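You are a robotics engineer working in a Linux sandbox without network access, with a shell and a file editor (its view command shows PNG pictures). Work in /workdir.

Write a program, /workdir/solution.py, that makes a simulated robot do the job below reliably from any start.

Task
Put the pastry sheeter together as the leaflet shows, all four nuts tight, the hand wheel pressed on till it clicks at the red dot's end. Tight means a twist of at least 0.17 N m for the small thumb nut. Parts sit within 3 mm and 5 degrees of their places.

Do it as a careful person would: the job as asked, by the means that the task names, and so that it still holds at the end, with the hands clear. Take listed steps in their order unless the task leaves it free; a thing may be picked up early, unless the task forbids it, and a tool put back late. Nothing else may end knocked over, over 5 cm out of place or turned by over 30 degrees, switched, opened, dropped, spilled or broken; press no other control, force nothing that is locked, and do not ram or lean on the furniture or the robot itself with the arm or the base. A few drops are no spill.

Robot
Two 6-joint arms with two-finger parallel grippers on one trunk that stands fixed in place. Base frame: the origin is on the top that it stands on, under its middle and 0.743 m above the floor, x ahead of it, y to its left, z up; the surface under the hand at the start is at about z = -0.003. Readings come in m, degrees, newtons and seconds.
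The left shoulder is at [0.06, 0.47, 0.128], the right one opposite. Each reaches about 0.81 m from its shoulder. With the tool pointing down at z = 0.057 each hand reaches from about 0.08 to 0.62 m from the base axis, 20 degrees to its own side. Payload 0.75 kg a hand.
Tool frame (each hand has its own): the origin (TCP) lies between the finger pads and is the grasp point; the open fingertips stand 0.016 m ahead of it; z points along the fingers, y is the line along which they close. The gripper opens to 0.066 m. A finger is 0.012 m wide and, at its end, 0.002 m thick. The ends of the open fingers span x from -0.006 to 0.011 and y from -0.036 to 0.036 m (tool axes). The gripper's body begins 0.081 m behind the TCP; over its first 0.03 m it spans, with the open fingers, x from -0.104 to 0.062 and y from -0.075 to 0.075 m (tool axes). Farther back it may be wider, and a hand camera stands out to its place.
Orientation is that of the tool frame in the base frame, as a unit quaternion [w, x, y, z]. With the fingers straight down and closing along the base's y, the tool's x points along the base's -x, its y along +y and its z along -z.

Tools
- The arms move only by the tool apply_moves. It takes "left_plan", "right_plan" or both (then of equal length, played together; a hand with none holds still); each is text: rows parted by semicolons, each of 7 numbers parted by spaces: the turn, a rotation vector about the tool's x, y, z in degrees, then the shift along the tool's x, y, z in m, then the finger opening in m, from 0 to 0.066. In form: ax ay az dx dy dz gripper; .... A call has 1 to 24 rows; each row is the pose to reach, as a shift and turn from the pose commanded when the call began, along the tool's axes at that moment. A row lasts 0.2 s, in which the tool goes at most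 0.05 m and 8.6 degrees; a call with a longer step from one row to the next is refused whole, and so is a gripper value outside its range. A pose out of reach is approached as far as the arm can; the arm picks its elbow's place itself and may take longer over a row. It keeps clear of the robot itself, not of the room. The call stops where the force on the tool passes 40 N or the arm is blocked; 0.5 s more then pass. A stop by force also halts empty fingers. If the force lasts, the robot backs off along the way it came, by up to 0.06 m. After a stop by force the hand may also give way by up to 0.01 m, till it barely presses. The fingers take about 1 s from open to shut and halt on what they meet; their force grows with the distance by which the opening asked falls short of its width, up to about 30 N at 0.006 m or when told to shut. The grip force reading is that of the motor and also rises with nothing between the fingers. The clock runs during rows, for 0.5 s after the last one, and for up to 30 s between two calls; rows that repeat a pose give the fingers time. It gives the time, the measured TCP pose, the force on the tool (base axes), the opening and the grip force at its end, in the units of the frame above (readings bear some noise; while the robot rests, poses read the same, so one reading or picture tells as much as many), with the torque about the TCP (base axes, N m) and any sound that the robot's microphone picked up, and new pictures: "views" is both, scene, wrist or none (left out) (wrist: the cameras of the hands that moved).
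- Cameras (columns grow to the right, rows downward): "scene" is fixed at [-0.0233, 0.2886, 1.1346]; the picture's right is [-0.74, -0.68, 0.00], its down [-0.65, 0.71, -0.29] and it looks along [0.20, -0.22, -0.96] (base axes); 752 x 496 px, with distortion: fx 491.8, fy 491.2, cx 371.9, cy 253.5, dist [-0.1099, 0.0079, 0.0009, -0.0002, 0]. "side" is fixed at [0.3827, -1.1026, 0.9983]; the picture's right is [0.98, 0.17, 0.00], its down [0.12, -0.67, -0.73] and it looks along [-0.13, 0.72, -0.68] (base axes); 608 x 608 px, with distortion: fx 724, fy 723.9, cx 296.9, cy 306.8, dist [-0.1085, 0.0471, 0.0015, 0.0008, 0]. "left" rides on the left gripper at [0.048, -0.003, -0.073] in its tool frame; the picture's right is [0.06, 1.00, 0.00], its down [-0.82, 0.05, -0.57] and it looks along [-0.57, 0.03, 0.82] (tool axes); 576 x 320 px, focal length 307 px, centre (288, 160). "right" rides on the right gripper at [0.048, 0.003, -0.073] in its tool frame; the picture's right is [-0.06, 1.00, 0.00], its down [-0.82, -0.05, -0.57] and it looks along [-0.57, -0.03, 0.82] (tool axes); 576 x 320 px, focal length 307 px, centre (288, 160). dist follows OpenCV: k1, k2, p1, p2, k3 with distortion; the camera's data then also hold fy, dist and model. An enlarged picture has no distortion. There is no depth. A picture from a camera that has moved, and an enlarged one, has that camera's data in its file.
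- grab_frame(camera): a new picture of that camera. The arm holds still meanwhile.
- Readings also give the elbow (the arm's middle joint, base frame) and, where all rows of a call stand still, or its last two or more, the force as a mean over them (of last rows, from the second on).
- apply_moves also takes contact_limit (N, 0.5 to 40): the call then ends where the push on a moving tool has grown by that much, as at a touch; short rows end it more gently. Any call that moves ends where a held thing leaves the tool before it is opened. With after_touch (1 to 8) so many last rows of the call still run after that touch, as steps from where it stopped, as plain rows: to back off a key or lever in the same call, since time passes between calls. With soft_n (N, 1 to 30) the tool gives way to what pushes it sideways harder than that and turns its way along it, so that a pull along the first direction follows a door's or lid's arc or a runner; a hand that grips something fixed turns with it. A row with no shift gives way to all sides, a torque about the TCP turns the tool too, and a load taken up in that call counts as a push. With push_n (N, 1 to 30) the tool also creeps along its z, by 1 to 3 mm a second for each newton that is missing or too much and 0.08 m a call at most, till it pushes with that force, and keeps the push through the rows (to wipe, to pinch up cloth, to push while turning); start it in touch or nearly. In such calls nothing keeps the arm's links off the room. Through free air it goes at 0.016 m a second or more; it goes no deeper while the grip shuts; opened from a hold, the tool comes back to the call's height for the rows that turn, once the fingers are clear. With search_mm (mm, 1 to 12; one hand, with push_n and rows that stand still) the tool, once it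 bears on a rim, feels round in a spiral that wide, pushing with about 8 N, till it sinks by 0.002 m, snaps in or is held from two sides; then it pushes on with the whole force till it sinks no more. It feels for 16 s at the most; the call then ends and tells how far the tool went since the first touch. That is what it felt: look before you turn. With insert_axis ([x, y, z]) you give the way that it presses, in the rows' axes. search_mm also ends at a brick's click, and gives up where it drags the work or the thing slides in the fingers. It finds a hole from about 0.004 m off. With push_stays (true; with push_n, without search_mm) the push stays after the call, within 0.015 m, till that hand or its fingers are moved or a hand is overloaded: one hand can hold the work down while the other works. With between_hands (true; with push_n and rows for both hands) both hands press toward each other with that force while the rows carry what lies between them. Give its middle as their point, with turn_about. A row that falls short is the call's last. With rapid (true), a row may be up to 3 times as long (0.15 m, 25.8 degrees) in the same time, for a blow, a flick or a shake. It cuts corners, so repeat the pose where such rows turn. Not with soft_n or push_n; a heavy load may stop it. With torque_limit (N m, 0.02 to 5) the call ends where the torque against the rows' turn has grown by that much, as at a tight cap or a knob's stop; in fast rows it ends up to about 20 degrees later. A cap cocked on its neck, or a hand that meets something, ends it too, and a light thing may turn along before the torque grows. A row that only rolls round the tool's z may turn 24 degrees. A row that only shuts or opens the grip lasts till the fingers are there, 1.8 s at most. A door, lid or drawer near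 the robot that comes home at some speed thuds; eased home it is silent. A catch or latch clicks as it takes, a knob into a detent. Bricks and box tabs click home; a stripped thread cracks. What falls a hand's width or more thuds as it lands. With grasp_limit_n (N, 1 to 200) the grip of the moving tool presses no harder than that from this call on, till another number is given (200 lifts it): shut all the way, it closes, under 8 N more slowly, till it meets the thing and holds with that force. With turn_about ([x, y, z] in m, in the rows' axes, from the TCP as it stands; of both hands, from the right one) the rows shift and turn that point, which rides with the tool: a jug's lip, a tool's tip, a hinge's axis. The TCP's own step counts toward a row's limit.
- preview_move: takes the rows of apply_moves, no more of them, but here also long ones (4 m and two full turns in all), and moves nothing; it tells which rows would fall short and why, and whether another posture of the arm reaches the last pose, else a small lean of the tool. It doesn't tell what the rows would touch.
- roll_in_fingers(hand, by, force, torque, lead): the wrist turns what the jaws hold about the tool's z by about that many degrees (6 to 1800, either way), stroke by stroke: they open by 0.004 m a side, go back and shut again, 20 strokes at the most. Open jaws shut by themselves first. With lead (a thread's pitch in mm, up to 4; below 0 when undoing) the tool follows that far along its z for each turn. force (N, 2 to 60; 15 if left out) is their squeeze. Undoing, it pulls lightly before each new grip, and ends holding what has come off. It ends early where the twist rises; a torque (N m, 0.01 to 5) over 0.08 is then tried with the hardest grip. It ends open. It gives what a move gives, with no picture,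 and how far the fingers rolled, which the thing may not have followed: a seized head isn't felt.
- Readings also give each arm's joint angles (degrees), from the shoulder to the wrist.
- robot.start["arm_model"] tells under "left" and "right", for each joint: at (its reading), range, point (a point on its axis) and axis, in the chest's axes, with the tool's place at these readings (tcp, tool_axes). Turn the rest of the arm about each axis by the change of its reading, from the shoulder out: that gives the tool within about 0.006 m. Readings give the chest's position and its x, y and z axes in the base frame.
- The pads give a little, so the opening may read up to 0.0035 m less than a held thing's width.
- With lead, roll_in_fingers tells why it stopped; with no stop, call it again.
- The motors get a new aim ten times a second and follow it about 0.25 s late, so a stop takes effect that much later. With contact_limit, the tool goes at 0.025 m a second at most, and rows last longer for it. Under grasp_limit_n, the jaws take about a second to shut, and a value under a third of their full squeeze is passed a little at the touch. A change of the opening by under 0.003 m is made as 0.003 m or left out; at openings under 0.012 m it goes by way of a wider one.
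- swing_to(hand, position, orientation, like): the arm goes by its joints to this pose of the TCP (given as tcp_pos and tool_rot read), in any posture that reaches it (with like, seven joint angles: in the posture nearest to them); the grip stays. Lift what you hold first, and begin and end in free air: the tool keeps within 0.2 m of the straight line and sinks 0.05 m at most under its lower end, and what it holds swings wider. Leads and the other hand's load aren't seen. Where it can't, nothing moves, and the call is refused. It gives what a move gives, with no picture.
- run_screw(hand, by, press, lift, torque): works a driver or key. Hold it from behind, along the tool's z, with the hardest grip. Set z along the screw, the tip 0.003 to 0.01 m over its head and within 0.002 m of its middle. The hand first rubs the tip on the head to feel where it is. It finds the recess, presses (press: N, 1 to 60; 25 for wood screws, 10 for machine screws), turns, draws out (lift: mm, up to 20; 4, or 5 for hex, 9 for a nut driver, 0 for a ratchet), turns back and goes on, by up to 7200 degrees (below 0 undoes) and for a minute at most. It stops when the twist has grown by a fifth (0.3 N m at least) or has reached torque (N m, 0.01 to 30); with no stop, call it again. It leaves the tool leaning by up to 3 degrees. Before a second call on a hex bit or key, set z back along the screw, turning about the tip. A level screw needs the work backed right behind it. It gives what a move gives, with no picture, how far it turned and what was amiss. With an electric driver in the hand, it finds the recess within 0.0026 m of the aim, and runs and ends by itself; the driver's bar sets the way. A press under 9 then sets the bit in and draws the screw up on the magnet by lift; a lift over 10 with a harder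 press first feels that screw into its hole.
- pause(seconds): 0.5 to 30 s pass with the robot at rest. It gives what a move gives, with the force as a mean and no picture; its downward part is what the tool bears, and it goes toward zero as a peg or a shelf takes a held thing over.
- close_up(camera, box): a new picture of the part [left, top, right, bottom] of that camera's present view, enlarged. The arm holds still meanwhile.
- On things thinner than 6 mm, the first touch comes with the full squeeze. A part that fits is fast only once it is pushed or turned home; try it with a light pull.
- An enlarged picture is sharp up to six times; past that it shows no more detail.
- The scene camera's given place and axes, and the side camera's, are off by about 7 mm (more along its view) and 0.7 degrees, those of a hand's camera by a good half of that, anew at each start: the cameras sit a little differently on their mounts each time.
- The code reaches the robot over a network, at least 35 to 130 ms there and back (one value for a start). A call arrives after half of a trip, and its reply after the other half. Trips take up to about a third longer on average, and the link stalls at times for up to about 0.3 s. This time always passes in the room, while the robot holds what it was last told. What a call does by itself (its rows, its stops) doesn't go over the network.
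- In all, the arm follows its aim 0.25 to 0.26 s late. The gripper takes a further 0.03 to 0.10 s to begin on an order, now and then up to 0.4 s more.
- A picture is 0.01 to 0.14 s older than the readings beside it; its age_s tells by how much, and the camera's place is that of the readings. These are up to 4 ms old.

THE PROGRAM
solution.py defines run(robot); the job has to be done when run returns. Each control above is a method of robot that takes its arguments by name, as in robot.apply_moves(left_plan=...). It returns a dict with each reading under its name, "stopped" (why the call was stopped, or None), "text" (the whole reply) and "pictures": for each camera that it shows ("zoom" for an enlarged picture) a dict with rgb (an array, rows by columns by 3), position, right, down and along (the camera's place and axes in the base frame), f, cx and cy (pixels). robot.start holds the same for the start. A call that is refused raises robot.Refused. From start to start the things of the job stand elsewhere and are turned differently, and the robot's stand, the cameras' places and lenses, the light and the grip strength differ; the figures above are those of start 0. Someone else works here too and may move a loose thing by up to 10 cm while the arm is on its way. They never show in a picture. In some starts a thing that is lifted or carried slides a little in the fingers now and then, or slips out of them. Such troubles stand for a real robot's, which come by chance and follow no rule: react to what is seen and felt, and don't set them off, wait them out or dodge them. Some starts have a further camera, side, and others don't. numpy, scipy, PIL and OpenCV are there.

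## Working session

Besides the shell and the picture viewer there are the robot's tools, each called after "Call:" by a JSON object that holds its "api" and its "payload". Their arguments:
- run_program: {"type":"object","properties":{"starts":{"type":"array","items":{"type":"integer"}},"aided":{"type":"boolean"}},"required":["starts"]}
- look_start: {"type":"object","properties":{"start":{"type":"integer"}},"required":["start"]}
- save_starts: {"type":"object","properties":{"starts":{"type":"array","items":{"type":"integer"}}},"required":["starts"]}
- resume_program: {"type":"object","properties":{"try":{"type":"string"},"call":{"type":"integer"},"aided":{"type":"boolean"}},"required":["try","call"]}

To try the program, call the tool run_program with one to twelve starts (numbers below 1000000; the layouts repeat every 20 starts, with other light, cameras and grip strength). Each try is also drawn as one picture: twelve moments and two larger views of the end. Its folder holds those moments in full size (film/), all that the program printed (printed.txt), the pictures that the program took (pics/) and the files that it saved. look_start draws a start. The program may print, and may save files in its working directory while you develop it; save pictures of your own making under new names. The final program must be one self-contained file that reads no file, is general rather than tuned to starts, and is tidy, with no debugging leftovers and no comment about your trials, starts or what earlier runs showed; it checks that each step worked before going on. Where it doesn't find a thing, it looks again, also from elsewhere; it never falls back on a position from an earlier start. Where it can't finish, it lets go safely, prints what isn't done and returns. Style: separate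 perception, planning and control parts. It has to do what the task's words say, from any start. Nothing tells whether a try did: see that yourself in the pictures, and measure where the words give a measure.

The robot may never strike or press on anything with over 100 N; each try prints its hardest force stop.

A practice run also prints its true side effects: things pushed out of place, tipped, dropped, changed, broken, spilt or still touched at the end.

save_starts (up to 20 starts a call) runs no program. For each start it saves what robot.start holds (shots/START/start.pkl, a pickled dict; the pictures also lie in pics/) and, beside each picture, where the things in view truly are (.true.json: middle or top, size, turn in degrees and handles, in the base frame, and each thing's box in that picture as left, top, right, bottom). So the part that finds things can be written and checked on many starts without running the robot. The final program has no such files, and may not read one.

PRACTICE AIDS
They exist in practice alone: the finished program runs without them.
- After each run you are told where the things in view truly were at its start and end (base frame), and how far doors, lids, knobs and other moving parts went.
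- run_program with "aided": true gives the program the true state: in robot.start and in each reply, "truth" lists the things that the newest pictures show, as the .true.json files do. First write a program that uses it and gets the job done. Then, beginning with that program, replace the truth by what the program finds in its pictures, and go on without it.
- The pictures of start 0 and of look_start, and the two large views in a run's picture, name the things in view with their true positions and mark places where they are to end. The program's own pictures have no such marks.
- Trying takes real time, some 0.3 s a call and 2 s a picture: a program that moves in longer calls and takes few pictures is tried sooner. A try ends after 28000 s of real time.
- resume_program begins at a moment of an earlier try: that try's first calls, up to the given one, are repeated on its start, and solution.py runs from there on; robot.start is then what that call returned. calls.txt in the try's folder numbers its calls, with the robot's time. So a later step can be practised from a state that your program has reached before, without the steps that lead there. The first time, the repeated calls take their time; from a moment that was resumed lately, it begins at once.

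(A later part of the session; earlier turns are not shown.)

```bash
cd /workdir && cat src/k_job.py && cat src/c_rkit.py
```

```text
# =============================================================================
# The job
# =============================================================================

MOST_STRIKING_FIRST = ("white roller", "board", "pan", "guard", "wheel", "blue block", "nut", "brass bearing",
                       "black bearing", "bar", "steel roller")


def parking_pose(hand):
    return shift((0.22, -0.455 * MIRROR[hand], 0.25)) @ turn(EY, 180)


class Job:
    def __init__(self, robot):
        self.robot, self.world = robot, World()
        self.arms = {hand: Arm(robot, hand) for hand in HANDS}
        self.eyes = Eyes(robot, self.world, self.arms)
        self.handlers = {hand: Handler(arm, self.arms[OTHER[hand]], self.eyes) for hand, arm in self.arms.items()}

    def park(self, arm, room=None):
        if gap(arm.tool, parking_pose(arm.hand))[0] > 0.05:
            arm.travel(room or Room(self.world, more=self.arms[OTHER[arm.hand]].bodies()), parking_pose(arm.hand))

    def calibrate(self):
        """Looks at the frame from several postures of each arm."""
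        world, eyes = self.world, self.eyes
        for arm in self.arms.values():
            wide = eyes.hand_picture(arm)
            tips = [moved(arm.tool, corners[corners[:, 2] > 0]) for corners in fingertips(round(arm.width / MM)).corners]
            arm.mount = true_mount([eyes.close_to(arm, wide, tip, 50) for tip in tips], arm.mount, arm.width)
        for hand in sorted(HANDS, key=lambda hand: MIRROR[hand] * self.arms[hand].tool[1, 3]):
            self.arms[hand].swing(parking_pose(hand))
        overview = eyes.find_frame()
        calibration = Calibration(world.kit, world.frame.where, overview)
        room = Room(world, margin=0.025)
        room.level += 0.08
        target = moved(world.frame.where, world.frame.shape.middle)
        for arm in self.arms.values():
            postures = [joints_for(arm.hand, T) for distance in (0.32, 0.24)
                        for T in viewpoints(room, arm.hand, arm.mount, target, [distance])]
            for joints in spread_out(postures, 7):
                arm.travel(room, forward(arm.hand, joints))
                calibration.add(arm, eyes.whole(arm.hand, SAME))
            self.park(arm, room)
        calibration.finish(world, self.arms)
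        for name in eyes.corrections:
            eyes.true_up(name, eyes.overview(name))

    def get_ready(self):
        self.calibrate()
        search, leaflet = self.overview(), self.world.leaflet
        if leaflet:
            leaflet.where, leaflet.doubt = search.grounded(self.eyes.corrections["scene"] @ leaflet.where, SAME), 6.0
            self.world.outward[0] = leaflet.where[:3, 0]
            self.world.extent[0] = leaflet.where[:3, 0] @ leaflet.where[:3, 3] + 0.195
        for kind in filter(self.world.missing, MOST_STRIKING_FIRST):
            self.take_stock(search, kind, False, [])
        self.look_for(MOST_STRIKING_FIRST)

    def aloft(self):
        """The room for a hand that keeps above whatever may lie on the table."""
        room = Room(self.world, margin=0.005)
        room.level += 0.06
        return room

    def use(self, hand):
        for other in self.arms.values():
            if other.hand != hand:
                self.park(other)
        return self.arms[hand]

    def look_at(self, point, distances, count=2):
        """Brings a hand's camera to bear on a point, from another side each time."""
        room = self.aloft()
        options = [(posture_cost(hand, T) + 5 * room.share_hidden(point, moved(T, arm.mount[:3, 3])), hand, T)
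                   for hand, arm in self.arms.items() if not arm.held
                   for T in itertools.islice(viewpoints(room, hand, arm.mount, point, distances), 25)]
        used = []
        for _ in range(count if options else 0):
            _, hand, tool = min(options, key=lambda option: option[0] + sum(
                np.divide(gap(self.arms[option[1]].tool, option[2]), (1, 200)))
                + sum(max(0, 3 - gap(T, option[2])[1] / 20) for T in used))
            used.append(tool)
            with contextlib.suppress(Setback):
                self.use(hand).travel(room, tool)
                yield self.arms[hand]

    def inspect(self, things):
        """Takes a closer look at what was seen from afar; gives what is truly there."""
        distances = 0.2 + 0.6 * things[0].shape.radius + np.array([0, 0.06])
        arms = self.look_at(np.mean([thing.middle for thing in things], 0), distances, 3)
        return self.eyes.identify(arms, things) if things[1:] else self.eyes.recognise(arms, things[0])

    def overview(self, name="scene"):
        for arm in self.arms.values():
            self.park(arm)
        return self.eyes.overview(name)

    def take_stock(self, search, kind, any_face, tried):
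        """Finds the parts of this kind that are not accounted for."""
        world = self.world
        for shape, where, _ in world.bodies():
            search.rule_out(shape, where)
        for things in itertools.islice(self.eyes.candidates(search, kind, any_face, tried), world.missing(kind) + 2):
            for thing in self.inspect(things):
                world.add(thing)
            if not world.missing(kind):
                return

    def searches(self, kinds):
        """Views of the table in which lost parts may be, the likeliest first."""
        world = self.world
        last = [np.r_[world.last_seen[kind][:2], world.level] for kind in kinds if kind in world.last_seen]
        near = (self.eyes.survey(arm, point) for point in last for arm in self.look_at(point, (0.26, 0.32), 3))
        yield from itertools.islice(near, 1)
        search = self.overview()
        search.rule_out(world.frame.shape, world.frame.where)
        if world.leaflet:
            search.rule_out(world.leaflet.shape, world.leaflet.where)
        for thing in [thing for thing in world.loose + world.stands if self.eyes.is_gone(search, thing)]:
            world.forget(thing)
        yield search
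        yield from near
        if "side" in self.eyes.corrections:
            yield self.overview("side")
        grid = [np.array((x, y, world.level)) for x in (0.02, 0.28, 0.52) for y in (-0.46, -0.23, 0, 0.23, 0.46)
                if x > 0.1 or abs(y) < 0.3]
        for point in sorted(grid, key=lambda point: sum(2 * np.linalg.norm(point - place) for place in last)
                            - search.share_hidden(point)):
            for arm in self.look_at(point, (0.28, 0.34), 1):
                yield self.eyes.survey(arm, point)

    def look_for(self, kinds):
        """Searches till these kinds are all there; whatever else is missing is noted on the way."""
        searches, tried = self.searches(kinds), {kind: list(self.world.doubted) for kind in PARTS}
        while any(map(self.world.missing, kinds)) and (search := next(searches, None)):
            for kind in filter(self.world.missing, MOST_STRIKING_FIRST):
                self.take_stock(search, kind, True, tried[kind])

    def frame_guesses(self):
        world, last = self.world, self.world.frame.where
        yield last
        lie = pose(last[:3, :3], (0, 0, last[2, 3] - world.level))
        for name in self.eyes.corrections:
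            for fit in self.overview(name).find(world.assembly(), spun([turn(EZ, -60) @ lie], 3, 120))[:2]:
                yield levelled(fit.where, last)

    def find_frame_again(self):
        """Tries one guess after another till two views of a hand's camera bear it out."""
        eyes, frame, last = self.eyes, self.world.frame, self.world.frame.where
        for frame.where in self.frame_guesses():
            ayes = 0
            for arm in self.look_at(frame.middle, (0.3, 0.36), 3):
                fit = eyes.sight_frame(arm, [eyes.hand_picture(arm)], frame.where, 2.5 if ayes else 6)
                if fit.score > FRAME_SEEN:
                    frame.where, ayes = levelled(fit.where, frame.where), ayes + 1
                if ayes > 1:
                    self.world.frame_is_sure = True
                    return
        frame.where = last
        raise Setback("the frame is nowhere to be seen")

    def holder(self):
        return next((handler for handler in self.handlers.values() if handler.arm.held), None)

    def plan(self, kind, seat):
        world = self.world
        if not world.frame_is_sure:
            self.find_frame_again()
        if holder := self.holder():
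            thing, hold = holder.arm.held, holder.hold()
            return next_step(world, [(thing, hold)], seat) or parking_step(world, thing, hold)
        self.look_for([kind])
        return next_step(world, [(thing, thing.where) for thing in world.loose if thing.kind == kind], seat)

    def carry_out(self, step):
        handler, partner = self.handlers[step.hand], self.handlers[OTHER[step.hand]]
        self.use(partner.hand if step.action == "take over" else step.hand)
        if step.action == "pick up":
            handler.pick_up(step)
        elif step.action == "set down":
            handler.set_down(step)
        elif step.action == "take over":
            partner.offer(step)
            handler.take_over(step)
        elif not handler.seat(step) and step.thing.kind != "nut":
            self.press_home(step.thing, step.where @ step.twin)

    def get_clear(self):
        for handler in self.handlers.values():
            with contextlib.suppress(Setback):
                handler.get_clear()

    def recover(self, step, setback):
        """Takes note of a step that has failed, and gets the hands clear."""
        world = self.world
        if step:
            world.mishaps.append(step.tool(world))
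            world.last_seen[step.thing.kind] = self.arms[step.hand].tool[:3, 3]
        if isinstance(setback, Knock):
            world.frame_is_sure = False
        self.get_clear()

    def press_down(self, point, newtons, give):
        """Presses on the assembly with the hand that stands better for it."""
        room, place = Room(self.world), moved(self.world.frame.where, point)
        arm = self.use(min(HANDS, key=lambda hand: pressing_pose(room, hand, place)[0]))
        with contextlib.suppress(Setback):
            self.handlers[arm.hand].press_down(point, newtons, give)
        self.get_clear()

    def look_in_frame(self, thing, seat):
        """Looks afresh where a part sits; gives by how much it is short of its seat."""
        world, part = self.world, PARTS[thing.kind]
        beliefs = seat_beliefs(seat, (part.drops[-1] + 10) * MM)
        for arm in self.look_at(moved(world.frame.where, thing.middle), (0.2, 0.26), 4):
            try:
                if Watch(self.eyes, arm).examine(thing, beliefs, []):
                    return (thing.middle - moved(seat, thing.shape.middle)) @ part.outward
            except Setback:
                self.find_frame_again()
        world.forget(thing)
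        raise Setback(f"the {thing.kind} is not in its place")

    def press_home(self, thing, seat):
        """Presses down a part that has stuck. If that does not help, it is to be taken out again."""
        world = self.world
        for newtons in (12, 20, None):
            short = self.look_in_frame(thing, seat)
            if world.kit.is_home(thing, seat):
                return
            if newtons:
                self.press_down(thing.top, newtons, short)
        where = world.frame.where @ thing.where
        if next_step(world, [(thing, where)], min(map(world.kit.sized, PARTS[thing.kind].seats),
                                                  key=lambda T: gap(T, seat)[0])):
            world.forget(thing)
            world.add(replace(thing, where=where))
            raise Setback(f"the {thing.kind} does not sit as it should")

    def fit(self, kind, seat):
        """Takes a part to its seat step by step, planning anew after each."""
        world, fruitless, failed = self.world, 0, []
        world.mishaps, world.doubted = [], []
        for _ in range(40):
            step = None
            try:
                step = self.plan(kind, seat)
                if step:
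                    self.carry_out(step)
            except Setback as setback:
                self.recover(step, setback)
                if step and step.action == "pick up":
                    failed.append(step.thing)
                    world.doubt([thing for thing in world.loose if failed.count(thing) > 2])
                continue
            if step and step.action == "seat":
                return
            if step is None:
                fruitless, unreachable = fruitless + 1, [thing for thing in world.loose if thing.kind == kind]
                if fruitless > 3:
                    break
                world.doubted *= bool(unreachable)
                world.doubt(unreachable)
        raise Setback(f"no {kind} could be brought to its place")

    def assemble(self):
        self.get_ready()
        for kind in PARTS:
            for seat in vacant_seats(self.world, kind):
                self.fit(kind, seat)

    def wind_up(self):
        """Puts down what is still held, and takes the hands away."""
        self.get_clear()
        with contextlib.suppress(Setback):
            if (holder := self.holder()) and (step := parking_step(self.world, holder.arm.held, holder.hold())):
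                self.carry_out(step)
        for arm in self.arms.values():
            with contextlib.suppress(Setback):
                self.park(arm)

    def shortcomings(self):
        seated = self.world.seated
        left = {kind: len(part.seats) - sum(thing.kind == kind for thing in seated) for kind, part in PARTS.items()}
        return ([f"{count} x {kind} not fitted" for kind, count in left.items() if count]
                + [f"a {thing.kind} is not fast" for thing in seated if thing.kind in ("nut", "wheel") and not thing.fast]
                + [f"a {thing.kind} does not sit right" for thing in seated if not any(
                    self.world.kit.is_home(thing, self.world.kit.sized(seat)) for seat in PARTS[thing.kind].seats)])


def run(robot):
    job = Job(robot)
    try:
        job.assemble()
    except (Setback, robot.Refused) as trouble:
        print(f"Stopped early: {trouble}.")
    job.wind_up()
    undone = job.shortcomings()
    print(f"Not done: {'; '.join(undone)}." if undone else "The sheeter is put together.")


# =============================================================================
# The kit: how each part is held, how it can lie and how it goes into its seat
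# =============================================================================

@dataclass(eq=False)
class Grip:
    tool: np.ndarray    # the tool's pose in the part's axes
    width: float
    cost: float
    seats: bool = True  # whether the part can be seated in this grip

    def squared(self, hold):
        """A thing's pose in the tool once the shut fingers have centred it between them."""
        return from_step(to_step(hold @ self.tool) * (0, 1, 0, 1, 0, 1)) @ inverse(self.tool)


def grips_round(point, closing, width, depth, cost=0.0, step=7.5, seats=True):
    """Grips from all round a closing line, the fingertips this deep past a point (mm)."""
    point, closing = np.asarray(point, float), np.asarray(closing, float)
    first = -EZ if abs(closing[2]) < 0.01 else -EX
    grips = []
    for angle in np.arange(0, 360, step):
        along = rotation(closing * angle * DEG) @ first
        axes = np.column_stack([np.cross(closing, along), closing, along])
        grips.append(Grip(pose(axes, (point + depth * along) * MM), width * MM, cost, seats))
    return grips


def turning_grips(points, closing, width, depth):
    """Grips that only serve to get a part off a wrong face, or into the other hand."""
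    return [grip for point in points for s in SIDES
            for grip in grips_round(point, s * closing, width, depth, 0.7, 15, seats=False)]


def corner_grips(point, width, thickness):
    """Turning grips askew across a slab, for a hand that must lean to reach it."""
    return [replace(grip, cost=1.5 + abs(skew) / 10) for skew in (-20, -10, 10, 20)
            for cos, sin in [(math.cos(skew * DEG), math.sin(skew * DEG))]
            for grip in grips_round(point, (0, cos, sin), width * cos + thickness * abs(sin),
                                    4 + abs(width * abs(sin) - thickness * cos) / 2, step=15, seats=False)
            if grip.tool[2, 2] < -0.6]


def at(x, y, z, yaw=0):
    return shift(np.array([x, y, z]) * MM) @ turn(EZ, yaw)


@dataclass(eq=False)
class Part:
    """All lengths are for a kit of the nominal size."""
    seats: list         # poses in the frame, one for each such part
    way: list           # poses from the seat that lead to it; the last is just clear of it
    play: tuple         # the errors that the last may have: degrees about x, y, z, then mm
    drops: tuple        # how far short of its seat it may be let go, mm
    grips: list         # with the fingertips, not the tool's origin, at their place
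    twins: list         # the turns that leave it looking the same
    faces: list         # the turns that lay it on each face, the usual one first
    steady: int = 1     # on so many of them it may be set down
    ways_round: list = None     # the turns that it may have in its seat, if not just its twins

    @property
    def outward(self):
        return unit(self.way[-1][:3, 3])

    def short_by(self, far):
        return pose(self.way[-1][:3, :3], far * self.outward)


HALF_TURN = [SAME, turn(EZ, 180)]
OVER, ON_X, ON_Y = turn(EX, 180), turn(EY, 90), turn(EX, 90)
BOARD_LEAN = turn(EX, -12)


def also_upside_down(height):
    return spun([SAME, turn(EX, 180, (0, 0, height * MM / 2))], 180)


def block_part(seat, height, depth, drops, twins, faces):
    grips = grips_round((0, 0, height / 2), EX, 19, depth) + turning_grips([(8, 0, height / 2)], EY, 34.1, 5)
    return Part([at(end * 85, 0, seat) for end in SIDES], [at(0, 0, z - seat) for z in (134, 115, 109)],
                (2.5, 1.2, 1.0, 0.5, 0.8, 1.5), drops, grips, twins, faces, steady=3)


def roller_part(seat, twins):
    grips = [grip for s in SIDES for grip in grips_round((0, 0, 0), s * EY, 36.2, 8) if grip.tool[2, 2] < 0]
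    return Part([at(0, 0, seat)], [at(0, 0, 136 - seat), at(0, 0, 9)], (30, 0.8, 0.9, 0.9, 1.8, 2.5), (0,),
                grips, spun(twins, 15, axis=EX), [SAME])


def wheel_part():
    rolls = spun([SAME], 30, axis=EX)
    grips = [grip for T in rolls for grip in grips_round((19, 0, 20.2), T[:3, 1], 12.1, 6, step=10)]
    grips += [replace(grip, tool=T @ grip.tool) for T in rolls for s in SIDES
              for grip in grips_round((0, 0, 22), s * EX, 11.4, 6, step=15) if grip.tool[2, 2] < -0.8]
    faces = [turn(EY, -90), turn(EY, 60)] + [turn(EY, -60) @ T for T in rolls[::2]] + rolls
    return Part([at(122, 0, 46)], [at(24, 0, 28), at(21, 0, 8), at(18, 0, 0)], (30, 1.5, 1.5, 1.5, 0.7, 0.7), (3,),
                grips, [SAME], faces, ways_round=spun([SAME], 15, axis=EX))


# In the order of the leaflet.
PARTS = {
    "pan": Part([at(0, 0, 12)], [at(0, 10, 124), at(0, 10, 45), at(0, 0, 6)], (3, 1.2, 0.8, 1.2, 1.2, 2), (0,),
                [grip for x in (0, -12, 12) for grip in grips_round((x, 0, 7.5), EY, 46, 4, abs(x) / 30)]
                + turning_grips([(45, 0, 6.5)], EY, 46, 2), HALF_TURN, [SAME, OVER]),
    "brass bearing": block_part(28, 18, 2, (*range(1, 24, 3), 28, 34, 40, 46), HALF_TURN, [SAME, ON_X, ON_Y, OVER]),
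    "steel roller": roller_part(46, [SAME]),
    "blue block": block_part(46, 39, -3, (1, 5, 9), also_upside_down(39), [SAME, ON_X, ON_Y]),
    "white roller": roller_part(85, HALF_TURN),
    "black bearing": block_part(85, 24.4, 2, (1, 4, 7), HALF_TURN, [SAME, ON_X, ON_Y, OVER]),
    "board": Part([at(0, 49, 12), at(0, -49, 12, 180)],
                  [at(0, 16, 42) @ BOARD_LEAN, at(0, 0, 17) @ BOARD_LEAN], (1.5, 1.2, 1, 1.1, 1.1, 1.3), (7,),
                  grips_round((0, 0, 45.3), EY, 56, 3) + turning_grips([(45, 0, 45.3)], EY, 56, 3)
                  + turning_grips([(45, -10, 13), (45, 10, 13)], EX, 18, 5) + corner_grips((0, 0, 45.3), 56, 8),
                  HALF_TURN, [SAME, turn(EX, 80.5), turn(EY, 81.6), OVER], steady=2),
    "guard": Part([at(0, -30.1, 74)], [at(0, 0, 58), at(0, 0, 39)], (2, 0.7, 0.7, 0.6, 1.2, 1.3), (1, 4),
                  grips_round((0, 0, 22), EY, 4, 4) + turning_grips([(40, 0, 22)], EY, 4, 4)
                  + turning_grips([(35, 0, 17.6)], EZ, 35.2, 1.7), also_upside_down(35.2), [ON_Y, SAME], steady=0),
    "bar": Part([at(end * 85, 0, 110.2) for end in SIDES], [at(0, 0, 36), at(0, 0, 20)],
                (2, 2.5, 1.2, 0.8, 0.8, 1.5), (1, 4),
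                grips_round((0, 0, 5), EX, 18, 2) + grips_round((0, 0, 5), EX, 18, 0, 0.5)
                + turning_grips([(0, 26, 5)], EZ, 10, 4), also_upside_down(10), [SAME, ON_X, ON_Y]),
    "nut": Part([at(end * 85, s * 26, 120.2) for end in SIDES for s in SIDES], [at(0, 0, 27), at(0, 0, 12)],
                (2, 2, 30, 0.8, 0.8, 1.5), (0,), grips_round((0, 0, 10), EX, 22.6, 4.5),
                spun([SAME], 15), [SAME, ON_Y, OVER], steady=2),
    "wheel": wheel_part(),
}

# The stands that some parts come in, and how they rest in them.
STANDS = {
    "wheel stand": {"wheel": at(2, 0, 35.6) @ turn(EY, 4.7)},
    "guard holder": {"guard": at(0, 0, 6)},
    "roller rest": {"white roller": at(0, 35, 23.9), "steel roller": at(0, -35, 23.9)},
}


class Kit:
    """The parts at the size that they have here."""

    def __init__(self, scale):
        self.scale = scale

    def shape(self, kind):
        return shape_of(kind, self.scale)

    def sized(self, T):
        return pose(T[:3, :3], self.scale * T[:3, 3])

    @functools.lru_cache(maxsize=None)
    def grips(self, kind):
        """The grips in which nothing but the pads touches the part."""
        grips = [replace(grip, tool=self.sized(grip.tool) @ shift(-FINGERTIP), width=grip.width * self.scale)
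                 for grip in PARTS[kind].grips]
        return [grip for grip in grips
                if self.shape(kind).gap_to(hand_at(grip.width + 4 * MM), grip.tool, 2 * MM) > 1 * MM]

    def twins(self, kind):
        return [self.sized(T) for T in PARTS[kind].twins]

    def ways_round(self, kind):
        return [self.sized(T) for T in PARTS[kind].ways_round or PARTS[kind].twins]

    def is_home(self, thing, seat):
        """Whether a part is in its seat, with a little to spare on the 3 mm and 5 degrees allowed."""
        turns = self.ways_round(thing.kind)
        steps = [to_step(inverse(seat @ T) @ thing.where)[:3] * np.less(PARTS[thing.kind].play[:3], 30) for T in turns]
        middle = np.mean([moved(T, thing.shape.middle) for T in turns], 0)
        return (np.linalg.norm(moved(thing.where, middle) - moved(seat, middle)) < 2.2 * MM
                and np.linalg.norm(steps, axis=1).min() < 3.5 * DEG)

    def lie(self, kind, face):
        """The pose in which a part lies with this turn on a level of zero."""
        return shift(-moved(face, self.shape(kind).points)[:, 2].min() * EZ) @ face


@dataclass(eq=False)
class Thing:
    kind: str
    shape: Shape
    where: np.ndarray   # in the room; in the frame once it is seated
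    doubt: float = 6.0  # mm
    proof: float = 0.0  # how much speaks for its lying this way round
    fast: bool = False  # whether it has been screwed tight or has clicked home

    @property
    def middle(self):
        return moved(self.where, self.shape.middle)

    @property
    def top(self):
        return np.r_[self.middle[:2], moved(self.where, self.shape.points)[:, 2].max()]


class World:
    """What is known of the table and the things on it."""

    def __init__(self):
        self.level = -0.005     # of the table's top
        self.outward, self.extent = np.array([EX, EY, -EY]), np.array([0.6, 0.555, 0.555])     # known to be free of walls
        self.kit = self.frame = self.leaflet = None
        self.frame_is_sure = True
        self.loose, self.stands, self.seated = [], [], []
        self.last_seen = {}     # for each kind, where a hand last dealt with it
        self.mishaps = []       # tool poses at which a step has failed
        self.doubted = []       # places where what seemed the wanted part could not be picked up

    def assembly(self, but=None):
        return [(self.frame.shape, SAME)] + [(thing.shape, thing.where) for thing in self.seated if thing is not but]

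    def add(self, thing):
        (self.stands if thing.kind in STANDS else self.loose).append(thing)
        farthest = (moved(thing.where, thing.shape.points) @ self.outward.T).max(0)
        self.extent = np.maximum(self.extent, farthest + (0.015, 0.04, 0.04))

    def forget(self, thing):
        for things in (self.loose, self.stands, self.seated):
            if thing in things:
                things.remove(thing)

    def doubt(self, things):
        """These may have been mistaken for parts; the next search passes over them."""
        for thing in things:
            self.forget(thing)
            self.doubted.append(thing.middle)

    def has_room_for(self, thing, error):
        """Whether a thing, seen with this error, can truly be there."""
        back = inverse(thing.where)
        return all(thing.shape.gap_to(shape, back @ where, 1 * MM) > -error
                   for shape, where, _ in [*self.bodies(), fixtures()[0]])

    def missing(self, kind):
        return len(PARTS[kind].seats) - sum(thing.kind == kind for thing in self.loose + self.seated)

    def bodies(self, but=None):
        """The shape and pose of everything but one thing, and the berth to give it."""
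        bodies = [(thing.shape, thing.where, thing.doubt * MM)
                  for thing in self.loose + self.stands + [self.leaflet] if thing not in (but, None)]
        if self.frame not in (but, None):
            bodies += [(shape, self.frame.where @ T, 0.5 * MM) for shape, T in self.assembly(but)]
        return bodies
```

```bash
cd /workdir && cat src/f_eyes.py && cat src/h_arm.py
```

```text
FRAME_SEEN = 0.33   # the least score of a true fit of the frame in a hand's camera


def turning_step(shape):
    return 360 / round(shape.radius / (0.65 * MM) + 2)


def lying_doubt(thing, millimetres):
    """The covariance of a thing on the table whose place is known this well."""
    degrees = min(7, 0.7 * millimetres * MM / thing.shape.radius / DEG)
    doubt = carried(pose(thing.where[:3, :3].T), spread((0.7, 0.7, degrees), (millimetres, millimetres, 1.5)))
    return doubt + spread({"wheel": (8, 4, 0), "guard": (3, 0, 0)}.get(thing.kind, 0), 0)


def face_of(thing):
    part = PARTS[thing.kind]
    return int(np.argmax([max((face @ twin)[2, :3] @ thing.where[2, :3] for twin in part.twins) for face in part.faces]))


def certainty(fit, picture, shape, screens):
    """From 0 to 1: is the thing that a model has been fitted to truly of that kind?"""
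    return (fit.score + fit.closure) / 2 * colour_agreement(picture, hues(picture), shape, fit.where, screens)


class Eyes:
    """Keeps the world up to date from the fixed cameras and those of the hands."""
    TABLE = (-0.14, 0.9), (-0.62, 0.62)

    def __init__(self, robot, world, arms):
        self.robot, self.world, self.arms = robot, world, arms
        self.corrections = {name: SAME for name in ("scene", "side") if name in robot.start["pictures"]}

    def whole(self, name, camera=None):
        return Picture(self.robot.grab_frame(camera=name)["pictures"][name], camera)

    def enlarged(self, name, wide, low, high):
        size = wide.size * np.clip(((high - low) / wide.size).max(), 0.17, 0.999)
        low = np.clip((low + high - size) / 2, 0, wide.size - size - 0.01)
        reply = self.robot.close_up(camera=name, box=np.r_[low, low + size].tolist())
        return Picture(reply["pictures"]["zoom"], wide.camera)

    def hand_picture(self, arm):
        return self.whole(arm.hand, arm.tool @ arm.mount)

    def close_to(self, arm, wide, points, margin):
        pixels = wide.pixels(points)
        return self.enlarged(arm.hand, wide, pixels.min(0) - margin, pixels.max(0) + margin)

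    def overview(self, name="scene"):
        """A search of the table as a fixed camera sees it, the robot itself ruled out."""
        wide = self.whole(name)
        wide.camera = self.corrections[name] @ wide.told
        pictures = [wide]
        for corner in itertools.product((0, 0.32, 0.64), repeat=2):
            grid = wide.size * (corner + np.array(list(itertools.product(np.linspace(0, 0.36, 6), repeat=2))))
            if (np.abs(wide.on_level(grid, 0)[:, :2] - (0.31, 0)) < (0.41, 0.58)).all(1).any():
                pictures.append(self.enlarged(name, wide, grid[0], grid[-1]))
        return self.search(plan_view(pictures, *self.TABLE, self.world.level))

    def survey(self, arm, point):
        """The same for the table round a point, as a hand's camera sees it."""
        return self.search(plan_view([self.hand_picture(arm)], *(point[:2, None] + (-0.17, 0.17)), self.world.level))

    def search(self, view):
        search = Search(view, self.world.level)
        for shape, where, _ in fixtures():
            search.rule_out(shape, where)
        for arm in self.arms.values():
            search.rule_out(arm_shape(arm.hand, arm.joints, 30), SAME)
            search.rule_out(hand_at(arm.width), arm.tool)
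        return search

    def find_frame(self):
        """Finds the leaflet and the frame, and from that the kit's size, roughly."""
        world = self.world
        for name in 2 * list(self.corrections):
            search = self.overview(name)
            score, size, where = search.find_with_size("leaflet", spun([turn(EZ, -15)], 1.5, 30))
            if score > 0.15:
                world.leaflet = Thing("leaflet", shape_of("leaflet", size), where, 10)
                search.rule_out(world.leaflet.shape, where)
            score, size, where = search.find_with_size("frame", spun([SAME], 5, 180))
            if score > 0.2:
                world.kit = Kit(size)
                world.frame = Thing("frame", world.kit.shape("frame"), where)
                return search.view
        raise Setback("the frame is nowhere to be seen")

    def true_up(self, name, search):
        """Corrects a fixed camera's pose by the frame, whose place the hands have measured."""
        where = self.world.frame.where
        doubt = carried(inverse(where) @ search.view.camera, spread(0.6, 6))
        fit = locate([search.view], self.world.assembly(), where, doubt)
        if fit.score > 0.2:
            self.corrections[name] = where @ inverse(fit.where)

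    def is_gone(self, search, thing):
        """Whether a thing's place is in plain view without the thing."""
        fit = fit_edges([search.view], [(thing.shape, SAME)], thing.where, lying_doubt(thing, 3), reaches=(6, 4, 2))
        covered = silhouette(search.view, thing.shape, thing.where) > 0
        return (covered.any() and search.taken[covered].mean() < 0.2
                and fit.closure * colour_agreement(search.view, search.shades, thing.shape, fit.where) < 0.1)

    def on_stand(self, search, kind):
        """Finds a stand together with the parts that it bears; the stand comes last."""
        kit = self.world.kit
        places = {name: kit.sized(T) for name, T in STANDS[kind].items() if self.world.missing(name)} | {kind: SAME}
        first = next(iter(places.values()))
        members = [(kit.shape(name), inverse(first) @ T) for name, T in places.items()]
        for fit in search.find(members, spun([first], turning_step(members[0][0])))[:2]:
            if fit.score > 0.2:
                where = search.grounded(fit.where @ inverse(first), SAME)
                yield [Thing(name, kit.shape(name), where @ T) for name, T in places.items()]

    def on_table(self, search, kind, faces, count):
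        """Things that may be of this kind and lie on one of these faces, the likeliest first."""
        kit, found = self.world.kit, []
        shape = kit.shape(kind)
        for face in faces:
            lie = kit.lie(kind, face)
            span = 360 / sum(angle_between((lie @ twin)[2, :3], lie[2, :3]) < 1 for twin in kit.twins(kind))
            found += [(fit.score, Thing(kind, shape, search.grounded(fit.where, lie)))
                      for fit in search.find([(shape, SAME)], spun([lie], turning_step(shape), span), count)]
        return [thing for score, thing in sorted(found, key=lambda entry: -entry[0]) if score > 0.2]

    def lies_near(self, pictures, kind, point, screens):
        """For each of its faces, the likeliest way for a part to lie on it near a point."""
        level, half = self.world.level, self.world.kit.shape(kind).radius + 0.035
        search = Search(plan_view(pictures, *(point[:2, None] + (-half, half)), level, half / 170), level)
        for shape, where, _ in screens:
            search.rule_out(shape, where)
        return [thing for face in PARTS[kind].faces for thing in self.on_table(search, kind, [face], 0)[:1]]

    def candidates(self, search, kind, any_face, tried):
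        """Groups of things that may hold a missing part of this kind, the likeliest first.

        The places that have been tried are left out, and new ones added."""
        world = self.world
        stand = next((name for name, parts in STANDS.items() if kind in parts), None)
        if stand and not any(thing.kind == stand for thing in world.stands):
            yield from self.on_stand(search, stand)
        for thing in self.on_table(search, kind, PARTS[kind].faces[:None if any_face else 1], world.missing(kind)):
            is_new = all(np.linalg.norm(thing.middle - place) > 0.015 + 0.4 * thing.shape.radius for place in tried)
            if is_new and world.has_room_for(thing, 12 * MM):
                tried.append(thing.middle)
                yield [thing]

    def screens(self, picture, arm, but):
        other = self.arms[OTHER[arm.hand]]
        screens = [(hand_at(other.width), other.tool, 3 * MM)] + fingers_in(picture, arm)
        if other.held not in (but, None):
            screens.append((other.held.shape, other.tool @ other.hold, 3 * MM))
        return screens + [(shape, where, 0.0) for shape, where, _ in self.world.bodies(but)]

    def pictures_of(self, arm, things):
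        wide = self.hand_picture(arm)
        margin = 0.025 * wide.f / gap(wide.camera, things[0].where)[0]
        close = self.close_to(arm, wide, np.vstack([moved(t.where, t.shape.points) for t in things]), margin)
        return wide, close, self.screens(wide, arm, things[0])

    def identify(self, arms, things):
        """Checks that a stand and its parts are about where they are thought to be, and
        gives them at their true poses. Each of the arms looks from another side."""
        first = things[0]
        for arm in arms:
            wide, close, screens = self.pictures_of(arm, things)
            members = [(thing.shape, inverse(first.where) @ thing.where) for thing in things]
            fit = locate([close], members, first.where, lying_doubt(first, 9), screens, count=6)
            if certainty(fit, wide, first.shape, screens) < 0.3:
                continue
            correction = levelled(fit.where, first.where) @ inverse(first.where)
            for thing in things:
                thing.where, thing.doubt = correction @ thing.where, 2.0
            for thing in things[:-1]:
                around = screens + [(other.shape, other.where, 0.0) for other in things if other is not thing]
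                thing.where = locate([close], [(thing.shape, SAME)], thing.where, lying_doubt(thing, 2), around).where
                if thing.kind == "steel roller":
                    self.is_turned_round(close, thing, thing.where, around)
            return things
        return []

    def recognise(self, arms, thing):
        """The same for a part on the table, which may lie on any of its faces. One view will do
        for a part that plainly lies as usual; else two must agree."""
        merits, certainties, best = {}, {}, None
        for count, arm in enumerate(arms):
            wide, close, screens = self.pictures_of(arm, [thing])
            if not best or max(certainties[best]) < 0.2:
                options = self.lies_near([wide, close], thing.kind, thing.middle, screens) + [replace(thing)]
                merits = {option: 0.04 * (face_of(option) == 0) for option in options}
                certainties = {option: [] for option in options}
            for option in merits:
                fit = locate([close], [(option.shape, SAME)], option.where, lying_doubt(option, option.doubt), screens)
                option.where, option.doubt = levelled(fit.where, option.where), 2.0
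                sure = certainty(fit, wide, option.shape, screens) * self.world.has_room_for(option, 5 * MM)
                merits[option] += 0.75 * fit.score + 0.25 * fit.closure + 0.2 * np.log(fit.count + 1) - (sure < 0.2)
                certainties[option].append(sure)
            best = max(merits, key=merits.get)
            is_plain = face_of(best) == 0 and min(certainties[best]) > 0.45 and all(
                merits[best] > merit + 0.12 for option, merit in merits.items() if face_of(option))
            ayes = sum(sure > 0.3 for sure in certainties[best])
            if is_plain or ayes > 1:
                return [best]
            if count and not ayes:
                break
        return []

    def is_turned_round(self, picture, roller, where, screens):
        """Weighs up which of the steel roller's ends is the long one, and corrects its pose."""
        kit = self.world.kit
        screens = screens + [(kit.shape("white roller"), where, -2 * MM)]
        for (side, T), (length, end) in itertools.product(zip((1, -1), HALF_TURN), ((1, "long end"), (-1, "short end"))):
            fit = fit_edges([picture], [(kit.shape(end), SAME)], where @ T, spread(0.2, 0.3), screens, reaches=(3, 2))
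            roller.proof += side * length * fit.score
        if roller.proof >= 0:
            return False
        roller.where, roller.proof = roller.where @ HALF_TURN[1], -roller.proof
        return True

    def sight(self, arm, thing, last):
        """Where a loose thing is by this arm's reckoning, from close by."""
        picture = self.hand_picture(arm)
        screens = self.screens(picture, arm, thing)
        fit = locate([picture], [(thing.shape, SAME)], thing.where, lying_doubt(thing, 3), screens, last=last)
        if certainty(fit, picture, thing.shape, screens) < 0.22:
            self.world.forget(thing)
            raise Setback(f"the {thing.kind} is not where it was")
        if thing.kind == "steel roller" and self.is_turned_round(picture, thing, fit.where, screens):
            raise Setback("the steel roller lies the other way round")
        return fit.where

    def sight_offered(self, arm, giver, last):
        """The same for what the other hand holds out, whose fingers may hide most of it."""
        picture, thing = self.hand_picture(arm), giver.held
        members = [(thing.shape, SAME), (finger_shape(round(giver.width / MM)), inverse(giver.hold))]
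        fit = locate([picture], members, thing.where, spread(2, 3), fingers_in(picture, arm), last=last)
        if fit.score < 0.2:
            raise Setback(f"the {thing.kind} is not seen in the other hand")
        return fit.where

    def sight_frame(self, arm, pictures, prior, millimetres):
        """Where the frame is by this arm's reckoning."""
        screens = self.screens(pictures[0], arm, self.world.frame)
        if arm.held:
            screens.append((arm.held.shape, arm.tool @ arm.hold, 0.5 * MM))
        doubt = carried(inverse(prior) @ arm.tool, spread(0.22 * millimetres, millimetres))
        return locate(pictures, self.world.assembly(), prior, doubt, screens, count=2, most=40)


@dataclass(eq=False)
class Belief:
    where: np.ndarray
    doubt: np.ndarray
    score: float = 0.0
    rest: np.ndarray = None     # the step that the last view put down to the camera's place


def seat_beliefs(place, farthest):
    """A part is taken to be in its place unless a picture speaks clearly for its having stuck on the way."""
    return [Belief(place, spread(0.7, 0.6))] + [Belief(shift(far * EZ) @ place, spread(3, 1.5), -0.12)
                                                for far in np.arange(4 * MM, farthest + 6 * MM, 5 * MM)]


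@dataclass(eq=False)
class View:
    """A picture of a part, and what may hide it."""
    picture: Picture
    shape: Shape
    screens: list

    @staticmethod
    def bias(picture, where):
        return depth_doubt(picture, where, 0.01) + spread(0.4, 0.2)

    def refine(self, belief, slack=0, origin=SAME, unsure=0):
        """A belief in the light of this picture. The belief may count from an origin, whose
        error adds the covariance unsure to that of the part."""
        prior = origin @ belief.where
        doubt = belief.doubt + unsure + self.bias(self.picture, prior)
        fit = locate([self.picture], [(self.shape, SAME)], prior, doubt, self.screens, slack=slack)
        stiffness = np.linalg.inv(doubt)
        pull, gain = stiffness @ to_step(inverse(prior) @ fit.where), belief.doubt @ stiffness
        return Belief(belief.where @ from_step(belief.doubt @ pull),
                      belief.doubt - gain @ (doubt - fit.covariance) @ gain.T,
                      belief.score + fit.score - 0.002 * fit.strain ** 2, np.dot(unsure, pull))


class Watch:
    """The camera of a hand at rest, trained on the frame. All poses here are in the frame."""

    def __init__(self, eyes, arm):
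        self.eyes, self.arm, self.world = eyes, arm, eyes.world
        frame, wide = self.world.frame, eyes.hand_picture(arm)
        close = eyes.close_to(arm, wide, moved(frame.where, frame.shape.points), 5)
        fit = eyes.sight_frame(arm, [wide, close], frame.where, 2.5)
        if fit.score < FRAME_SEEN:
            self.world.frame_is_sure = False
            raise Setback("the frame is not where it was")
        self.wide = wide.taken_from(inverse(fit.where) @ wide.camera)

    def look(self, thing, where, screens):
        """A view of a part that is about here, trued up by the frame beside it."""
        picture = self.eyes.close_to(self.arm, self.wide, moved(where, thing.shape.points), 25)
        screens, rest = screens + fingers_in(picture, self.arm), self.world.assembly(but=thing)
        nudge = fit_edges([picture], rest, SAME, spread((0.03, 0.03, 0.3), (0.5, 0.5, 0.2)),
                          screens + [(thing.shape, where, 2 * MM)])
        if nudge.strain > 1.5:
            self.wide = self.wide.taken_from(inverse(nudge.where) @ self.wide.camera)
            self.world.frame.where = levelled(self.world.frame.where @ nudge.where, self.world.frame.where)
        return View(picture.taken_from(inverse(nudge.where) @ picture.camera), thing.shape,
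                    screens + [(shape, T, 0.0) for shape, T in rest])

    def examine(self, thing, beliefs, screens):
        """Tries some beliefs of where a part sits; tells whether it is seen as one of them has it."""
        view = self.look(thing, thing.where, screens)
        best = max((view.refine(belief, belief.doubt) for belief in beliefs), key=lambda belief: belief.score)
        if best.score > 0.27:
            thing.where = best.where
        return best.score > 0.27


# =============================================================================
# Control
# =============================================================================

class Setback(Exception):
    """A step did not work; it may be worth another go."""


class Knock(Setback):
    """An arm has met something on its way."""


class Lag:
    """Learns by how much each joint must be over-commanded against weight and friction."""

    def __init__(self):
        self.factors = np.array([(0, 0, 0.24, 0), (0, -0.14, 0.1, 0.08), (0, -0.16, 0.25, 0.08),
                                 (0, -0.8, 0.2, 0), (0, -0.5, 0.15, 0), (0, 0, 0.42, 0)])
        self.covariance = np.tile(np.diag([0.15, 0.02, 0.06, 0.012]) ** 2, (6, 1, 1))

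    @staticmethod
    def terms(torques, senses):
        return np.c_[np.ones(6), torques, senses, senses * np.abs(torques)]

    def expected(self, torques, senses):
        return (self.terms(torques, senses) * self.factors).sum(1)

    def forget(self, degrees):
        self.covariance[:, 0, 0] += degrees ** 2

    def learn(self, torques, senses, lags):
        misses = np.clip(lags - self.expected(torques, senses), -1, 1) * (senses != 0)
        for joint in np.flatnonzero(misses):
            terms = self.terms(torques, senses)[joint]
            gain = self.covariance[joint] @ terms
            variance = terms @ gain + 0.15 ** 2
            self.factors[joint] += gain * misses[joint] / variance
            self.covariance[joint] -= np.outer(gain, gain) / variance


class Arm:
    """One arm: where its tool truly is, and moves that get it where it is wanted."""

    def __init__(self, robot, hand):
        self.robot, self.hand = robot, hand
        self.offsets, self.flex = np.zeros(6), np.zeros(6)
        self.lag = Lag()
        self.held = self.grip = self.hold = None    # the thing in the fingers; hold is its pose in the tool
        self.clicks = 0
        self.read(robot.start)
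        self.aim, self.aim_known, self.opening = self.told, False, WIDEST
        self.mount = inverse(self.told) @ Picture(robot.start["pictures"][hand]).told

    def read(self, reply):
        w, x, y, z = reply[f"{self.hand}_tool_rot"]
        self.told = pose(Rotation.from_quat([x, y, z, w]).as_matrix(), reply[f"{self.hand}_tcp_pos"])
        self.readings = joints_for(self.hand, self.told)
        self.torques = gravity_torques(self.hand, self.readings)
        self.width = reply[f"{self.hand}_gripper_width"]
        self.force = np.array(reply[f"{self.hand}_ft_force"])
        self.clicks += len(re.findall(r"heard:.*(click|snap)", reply["text"]))
        return reply

    @property
    def joints(self):
        return self.readings + self.offsets + self.flex * self.torques

    @property
    def tool(self):
        return forward(self.hand, self.joints)

    @property
    def load(self):
        return self.held and (self.held.shape, self.hold)

    def bodies(self, tool=None, berth=0.02):
        """The arm as an obstacle for the other one."""
        tool = self.tool if tool is None else tool
        return [(hand_at(self.width), tool, berth), (arm_shape(self.hand, joints_for(self.hand, tool)), SAME, berth)]

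    def swing(self, aim):
        x, y, z, w = Rotation.from_matrix(aim[:3, :3]).as_quat().tolist()
        like = np.insert(joints_for(self.hand, aim), 2, 0).tolist()
        try:
            reply = self.robot.swing_to(hand=self.hand, position=aim[:3, 3].tolist(), orientation=[w, x, y, z], like=like)
        except self.robot.Refused:
            return
        self.aim, self.aim_known = (self.told, False) if self.read(reply)["stopped"] else (aim, True)

    def send(self, aims, **options):
        """Commands these poses as rows; gives why the arm stopped early, if it did."""
        rows, last = [], self.aim
        for aim in aims:
            count = int(max(np.divide(gap(last, aim), (0.048, 8.3)))) + 1
            rows += [between(last, aim, (index + 1) / count) for index in range(count)]
            last = aim
        for first in range(0, len(rows), 24):
            batch = rows[first:first + 24]
            steps = [to_step(inverse(self.aim) @ aim) / (DEG, DEG, DEG, 1, 1, 1) for aim in batch]
            plan = "; ".join(" ".join(f"{value:.6f}" for value in (*step, self.opening)) for step in steps)
            reply = self.read(self.robot.apply_moves(**{f"{self.hand}_plan": plan}, **options))
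            stopped = reply["stopped"] or ("out of reach" if "out of reach" in reply["text"] else None)
            self.aim = batch[-1]
            if stopped:
                self.lose_aim()
            self.check_load()
            if stopped:
                return stopped
        return None

    def check_load(self):
        if self.held and self.width < max(self.grip.width - 6 * MM, 0.3 * MM):
            kind, self.held = self.held.kind, None
            raise Setback(f"the {kind} has slipped out of the fingers")

    def lose_aim(self):
        self.aim = forward(self.hand, self.readings + self.lag.expected(self.torques, np.zeros(6)))
        self.aim_known = False
        self.lag.forget(0.5)

    def follow(self, path, touching=False, **options):
        """Goes through true joint angles, one set a row."""
        start, aims = self.joints, []
        for before, joints in zip([start] + path, path):
            senses = np.sign(joints - before) * (np.abs(joints - before) * len(path) > 0.06)
            torques = gravity_torques(self.hand, joints)
            aimed = joints - self.offsets - self.flex * torques + self.lag.expected(torques, senses)
            aims.append(forward(self.hand, np.clip(aimed, LOWEST + 0.5, HIGHEST - 0.5)))
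        stopped = self.send(aims + aims[-1:], **options)
        self.lag.forget(min(0.015 + 0.002 * np.abs(path[-1] - start).max(), 0.08))
        if not (stopped or touching):
            self.lag.learn(torques, senses, aimed - self.readings)
        return stopped

    def move(self, *tools, pace=0.015, **options):
        """Takes the tool along straight lines through these poses."""
        path, last = [], self.tool
        for tool in tools:
            count = int(max(np.divide(gap(last, tool), (pace, 7)))) + 1
            path += [between(last, tool, (index + 1) / count) for index in range(count)]
            last = tool
        return self.follow([joints_for(self.hand, T) for T in path], **options)

    def settle(self, tool, tolerance=1.0 * MM, tries=4):
        """Moves till the readings say that the tool is there."""
        for _ in range(tries):
            far, degrees = gap(self.tool, tool)
            if far < tolerance and degrees < 1:
                return
            self.move(tool)

    def press(self, direction, force, farthest):
        """Presses on in a direction ever harder, till there is a click, this force or this much way; then eases off."""
        start, excess = self.tool, yielding(self.hand, self.joints, force)
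        for share in np.linspace(0, 1, 13)[1:]:
            gone = (self.tool - start)[:3, 3] @ direction
            if self.clicks or gone > farthest or np.linalg.norm(self.force) > 34:
                break
            if self.follow([joints_for(self.hand, shift((gone + MM) * direction) @ start) + share * excess], True):
                break
        self.follow([self.joints], True)

    def travel(self, room, goal):
        """Goes to a pose round everything that stands in the way."""
        if not self.aim_known:
            self.swing(self.aim)
        for effort in ((30, 12 * MM), (120, 6 * MM)):
            postures = route(room, self.hand, self.tool, goal, max(self.width, self.opening), self.load, *effort)
            if postures is not None:
                break
        else:
            raise Setback("there is no free way for the arm")
        path = [self.joints]
        for joints in postures:
            path += joint_steps(self.hand, path[-1], joints, 0.025 if self.held else 0.035)
            path.insert(-1, 0.3 * path[-2] + 0.7 * joints)
        if self.follow(path[1:]):
            raise Knock("the arm was stopped on its way")

    def set_fingers(self, opening):
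        self.opening = opening
        self.send([self.aim] * 2)
        self.lag.forget(0.08)

    def let_go(self, by):
        self.set_fingers(wider(self.width, by + 2 * MM))
        self.held = None
```

```bash
cd /workdir && sed -n 1,215p src/g_plan.py
```

```text
# =============================================================================
# Planning
# =============================================================================

WIDEST = 0.066
NEVER = float("inf")


class Room:
    """What a hand and its load must keep clear of."""
    AMPLE = 15 * MM

    def __init__(self, world, but=None, more=(), margin=0.0, caution=1.0):
        self.level, self.outward, self.extent, self.bodies = world.level, world.outward, world.extent, []
        self.add([(shape, where, caution * berth + margin)
                  for shape, where, berth in [*world.bodies(but), *fixtures(), *more]])

    def add(self, bodies):
        self.bodies = self.bodies + bodies
        self.middles = np.array([moved(where, shape.middle) for shape, where, _ in self.bodies])
        self.radii = np.array([shape.radius + berth for shape, _, berth in self.bodies])
        return self

    def gap_round(self, shape, where):
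        """The least distance of a shape from any of the bodies."""
        apart = np.linalg.norm(self.middles - moved(where, shape.middle), axis=1) - self.radii - shape.radius
        back = inverse(where)
        return min((shape.gap_to(other, back @ T, self.AMPLE + berth) - berth
                    for other, T, berth in itertools.compress(self.bodies, apart < self.AMPLE)), default=self.AMPLE)

    def clearance(self, tool, opening, load=None):
        """The least distance from anything; a load is a shape and its pose in the tool."""
        least = self.AMPLE
        for shape, T in [(hand_at(opening), SAME)] + ([load] if load else []):
            points = moved(tool @ T, shape.points)
            least = min(least, (self.extent - (self.outward @ points.T).max(1)).min(),
                        points[:, 2].min() - self.level, self.gap_round(shape, tool @ T))
        return least

    def share_hidden(self, point, eye):
        """How much of what lies round a point is screened from an eye."""
        points = point + 0.03 * unit(eye - point) + 0.015 * np.array(list(itertools.product(SIDES, repeat=3)))
        return np.any([shape.hides(moved(inverse(T), points), moved(inverse(T), eye)) for shape, T, _ in self.bodies], 0).mean()


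def links_are_clear(hand, tool, bodies):
    links = arm_shape(hand, joints_for(hand, tool))
    return all(links.gap_to(shape, where, 2 * berth) > berth for shape, where, berth in bodies)


def arm_has_room(joints, less=0.0):
    """The upper arm must not lean back over the table's side, nor the forearm come near the camera mast."""
    waist, shoulder, bend = (joints[..., index, None] * DEG for index in range(3))
    along = FOREARM * np.array([0.5, 0.75, 1])
    out = 0.3 * np.sin(shoulder) + 0.06 * np.cos(shoulder) + along * np.sin(shoulder + bend)
    up = 0.3 * np.cos(shoulder) - 0.06 * np.sin(shoulder) + along * np.cos(shoulder + bend)
    from_mast = np.hypot(0.09 + out * np.cos(waist) + 0.28 * up, 0.47 - out * np.sin(waist))
    return ((from_mast > 0.11 - less) & (-0.3 * np.sin(shoulder) * np.sin(waist) < 0.06 + less)).all(-1)


def slant_of(direction):
    """The angle of a unit vector from straight down."""
    return np.arccos(np.clip(-direction[..., 2], -1, 1)) / DEG


def posture_cost(hand, tool):
    """Low for a tool that points down, well within the arm's reach and ranges."""
    far, lean = np.linalg.norm(wrist_of(hand, tool), axis=-1), slant_of(tool[..., :3, 2])
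    joints = joints_for(hand, tool)
    spare = np.minimum(np.minimum(joints - LOWEST, HIGHEST - joints).min(-1), joints[..., 4] - 8)
    cost = (lean / 35) ** 2 + (np.maximum(0, far - 0.56) / 0.022) ** 2 + (np.maximum(0, 20 - spare) / 13) ** 2
    return np.where((far > 0.14) & (far < 0.597) & (lean <= 70) & (spare >= 7) & arm_has_room(joints), cost, NEVER)[()]


def blindness_cost(tool):
    """A hand's camera that looks in from the side sees little of what lies below the fingers."""
    return (np.maximum(0, slant_of(tool[..., :3, :3] @ GAZE) - 45) / 18) ** 2


def nearness_cost(clearance):
    """Under a millimetre of room is a last resort."""
    free = np.asarray(clearance) / MM
    return np.where(free < 0.2, NEVER, 3 / np.maximum(free, 1) + 15 * np.maximum(1 - free, 0))[()]


def wider(width, by=16 * MM):
    return min(WIDEST, width + by)


def cheapest(options, further_cost, bound=NEVER):
    """Of (cost, option) pairs, the cheapest one once a cost that is slow to work out is added."""
    best = None
    for cost, option in sorted(options, key=lambda entry: entry[0]):
        if cost >= bound:
            break
        cost += further_cost(option)
        if cost < bound:
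            bound, best = cost, option
    return (NEVER, None) if best is None else (bound, best)


def lazy_path(lengths, true_length, tries, bound=NEVER):
    """The length and the nodes of a short way from node 0 to node 1.

    The given lengths are lower bounds; a leg's true length is only worked out once the leg
    lies on what seems the shortest way. The longer that takes, the sooner a way will do."""
    best, known = None, set()
    for count in range(tries):
        to_go, before = np.where(np.arange(len(lengths)) == 1, 0, lengths[:, 1]), None
        while not np.array_equal(to_go, before):
            before, to_go = to_go, np.minimum(to_go, (lengths + to_go).min(1))
        if to_go[0] >= bound / (1 + 0.003 * count * (best is not None)):
            break
        path = [0]
        while path[-1] != 1:
            path.append(int((lengths[path[-1]] + to_go).argmin()))
        legs = sorted(zip(path, path[1:]), key=min)
        for leg in legs:
            if leg not in known:
                known.add(leg)
                lengths[leg] = max(lengths[leg], true_length(*leg))
            if lengths[leg] == NEVER:
                break
        total = sum(lengths[leg] for leg in legs)
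        if total < bound:
            bound, best = total, path
    return bound, best


def within_reach(hand, tool, far=0.59):
    """The same pose, drawn in level toward the shoulder if it is too far out."""
    wrist = wrist_of(hand, tool)
    flat = np.linalg.norm(wrist[:2])
    most = math.sqrt(max(far ** 2 - wrist[2] ** 2, 0.01))
    return shift(np.r_[wrist[:2] * (np.clip(flat, 0.13, most) / flat - 1), 0]) @ tool


def backed_off(hand, tool, far):
    return within_reach(hand, shift(far * unit(EZ - tool[:3, 2])) @ tool, 0.596 if far > 0.02 else 0.602)


def raised(hand, tool, far):
    return within_reach(hand, shift(far * EZ) @ tool, 0.596)


def drawn_back(tool, far):
    return tool @ shift(-far * EZ)


def joint_steps(hand, start, goal, pace):
    """Even steps from one set of angles to another, none longer than the pace or 7 degrees."""
    coarse = [forward(hand, joints) for joints in np.linspace(start, goal, 5)]
    count = sum(max(np.divide(gap(A, B), (pace, 7))) for A, B in zip(coarse, coarse[1:]))
    return list(np.linspace(start, goal, int(count) + 2)[1:])


def waypoints(hand, start, goal, count):
    """Poses above and beside both ends of a journey, and some in the air between them."""
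    chance = np.random.default_rng(0)
    for tool in (start, goal):
        for far in (0.03, 0.07, 0.12, 0.18, 0.25):
            yield within_reach(hand, shift(far * EZ) @ tool)
            yield backed_off(hand, tool, far)
        for T in spun([SAME], 60):
            yield within_reach(hand, shift(T[:3, :3] @ (0.05, 0, 0.03)) @ tool)
    ends = np.array([joints_for(hand, start), joints_for(hand, goal)])
    for index in range(count):
        joints = ends[0] + chance.random(6) * (ends[1] - ends[0])
        joints[:3] = joints[0] + chance.normal(0, count / 8), chance.uniform(-25, 15), chance.uniform(55, 105)
        joints[3:5] = chance.random() * joints[3], chance.uniform(60, 105)
        if index % 4 < 2:
            joints[3:] = ends[index % 4, 3:]
        yield forward(hand, joints)


def route(room, hand, start, goal, opening, load, count, berth):
    """Postures between which the arm can go by its joints without touching anything.

    Near an end that lies close to something, less room is asked for."""
    ends = [(T[:3, 3], min(0.7 * free, free) - 0.5 * MM)
            for T in (start, goal) for free in [room.clearance(T, opening, load)]]

    def is_free(joints):
        T = forward(hand, joints)
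        needed = min(berth, *(free + 0.12 * np.linalg.norm(T[:3, 3] - end) for end, free in ends))
        return arm_has_room(joints, 0.01) and room.clearance(T, opening, load) >= needed

    def toll(a, b):
        steps = joint_steps(hand, nodes[a], nodes[b], 10 * MM)
        return 0 if all(is_free(joints) for first in (0, 2, 1, 3) for joints in steps[first::4]) else NEVER

    nodes = [joints_for(hand, T) for T in waypoints(hand, start, goal, count) if posture_cost(hand, T) < NEVER]
    nodes = np.array([joints_for(hand, start), joints_for(hand, goal), *filter(is_free, nodes)])
    lengths = 15 + np.linalg.norm((nodes[:, None] - nodes) * (1, 1, 1, 0.5, 0.5, 0.3), axis=2)
    path = lazy_path(lengths, toll, 10 * count)[1]
    return path and nodes[path[1:]]


@dataclass(eq=False)
class Hold:
    hand: str
    grip: Grip


@dataclass(eq=False)
class Step:
    """A hand picks a thing up, sets it down, takes it over or seats it."""
    action: str
    thing: Thing
    hand: str
    grip: Grip
    where: np.ndarray       # the thing's pose at that moment; a seat's is in the frame
    opening: float = 0.0
    twin: np.ndarray = None  # how the thing is turned against its seat
    drop: float = 0.0       # how far short of the seat it is let go
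```

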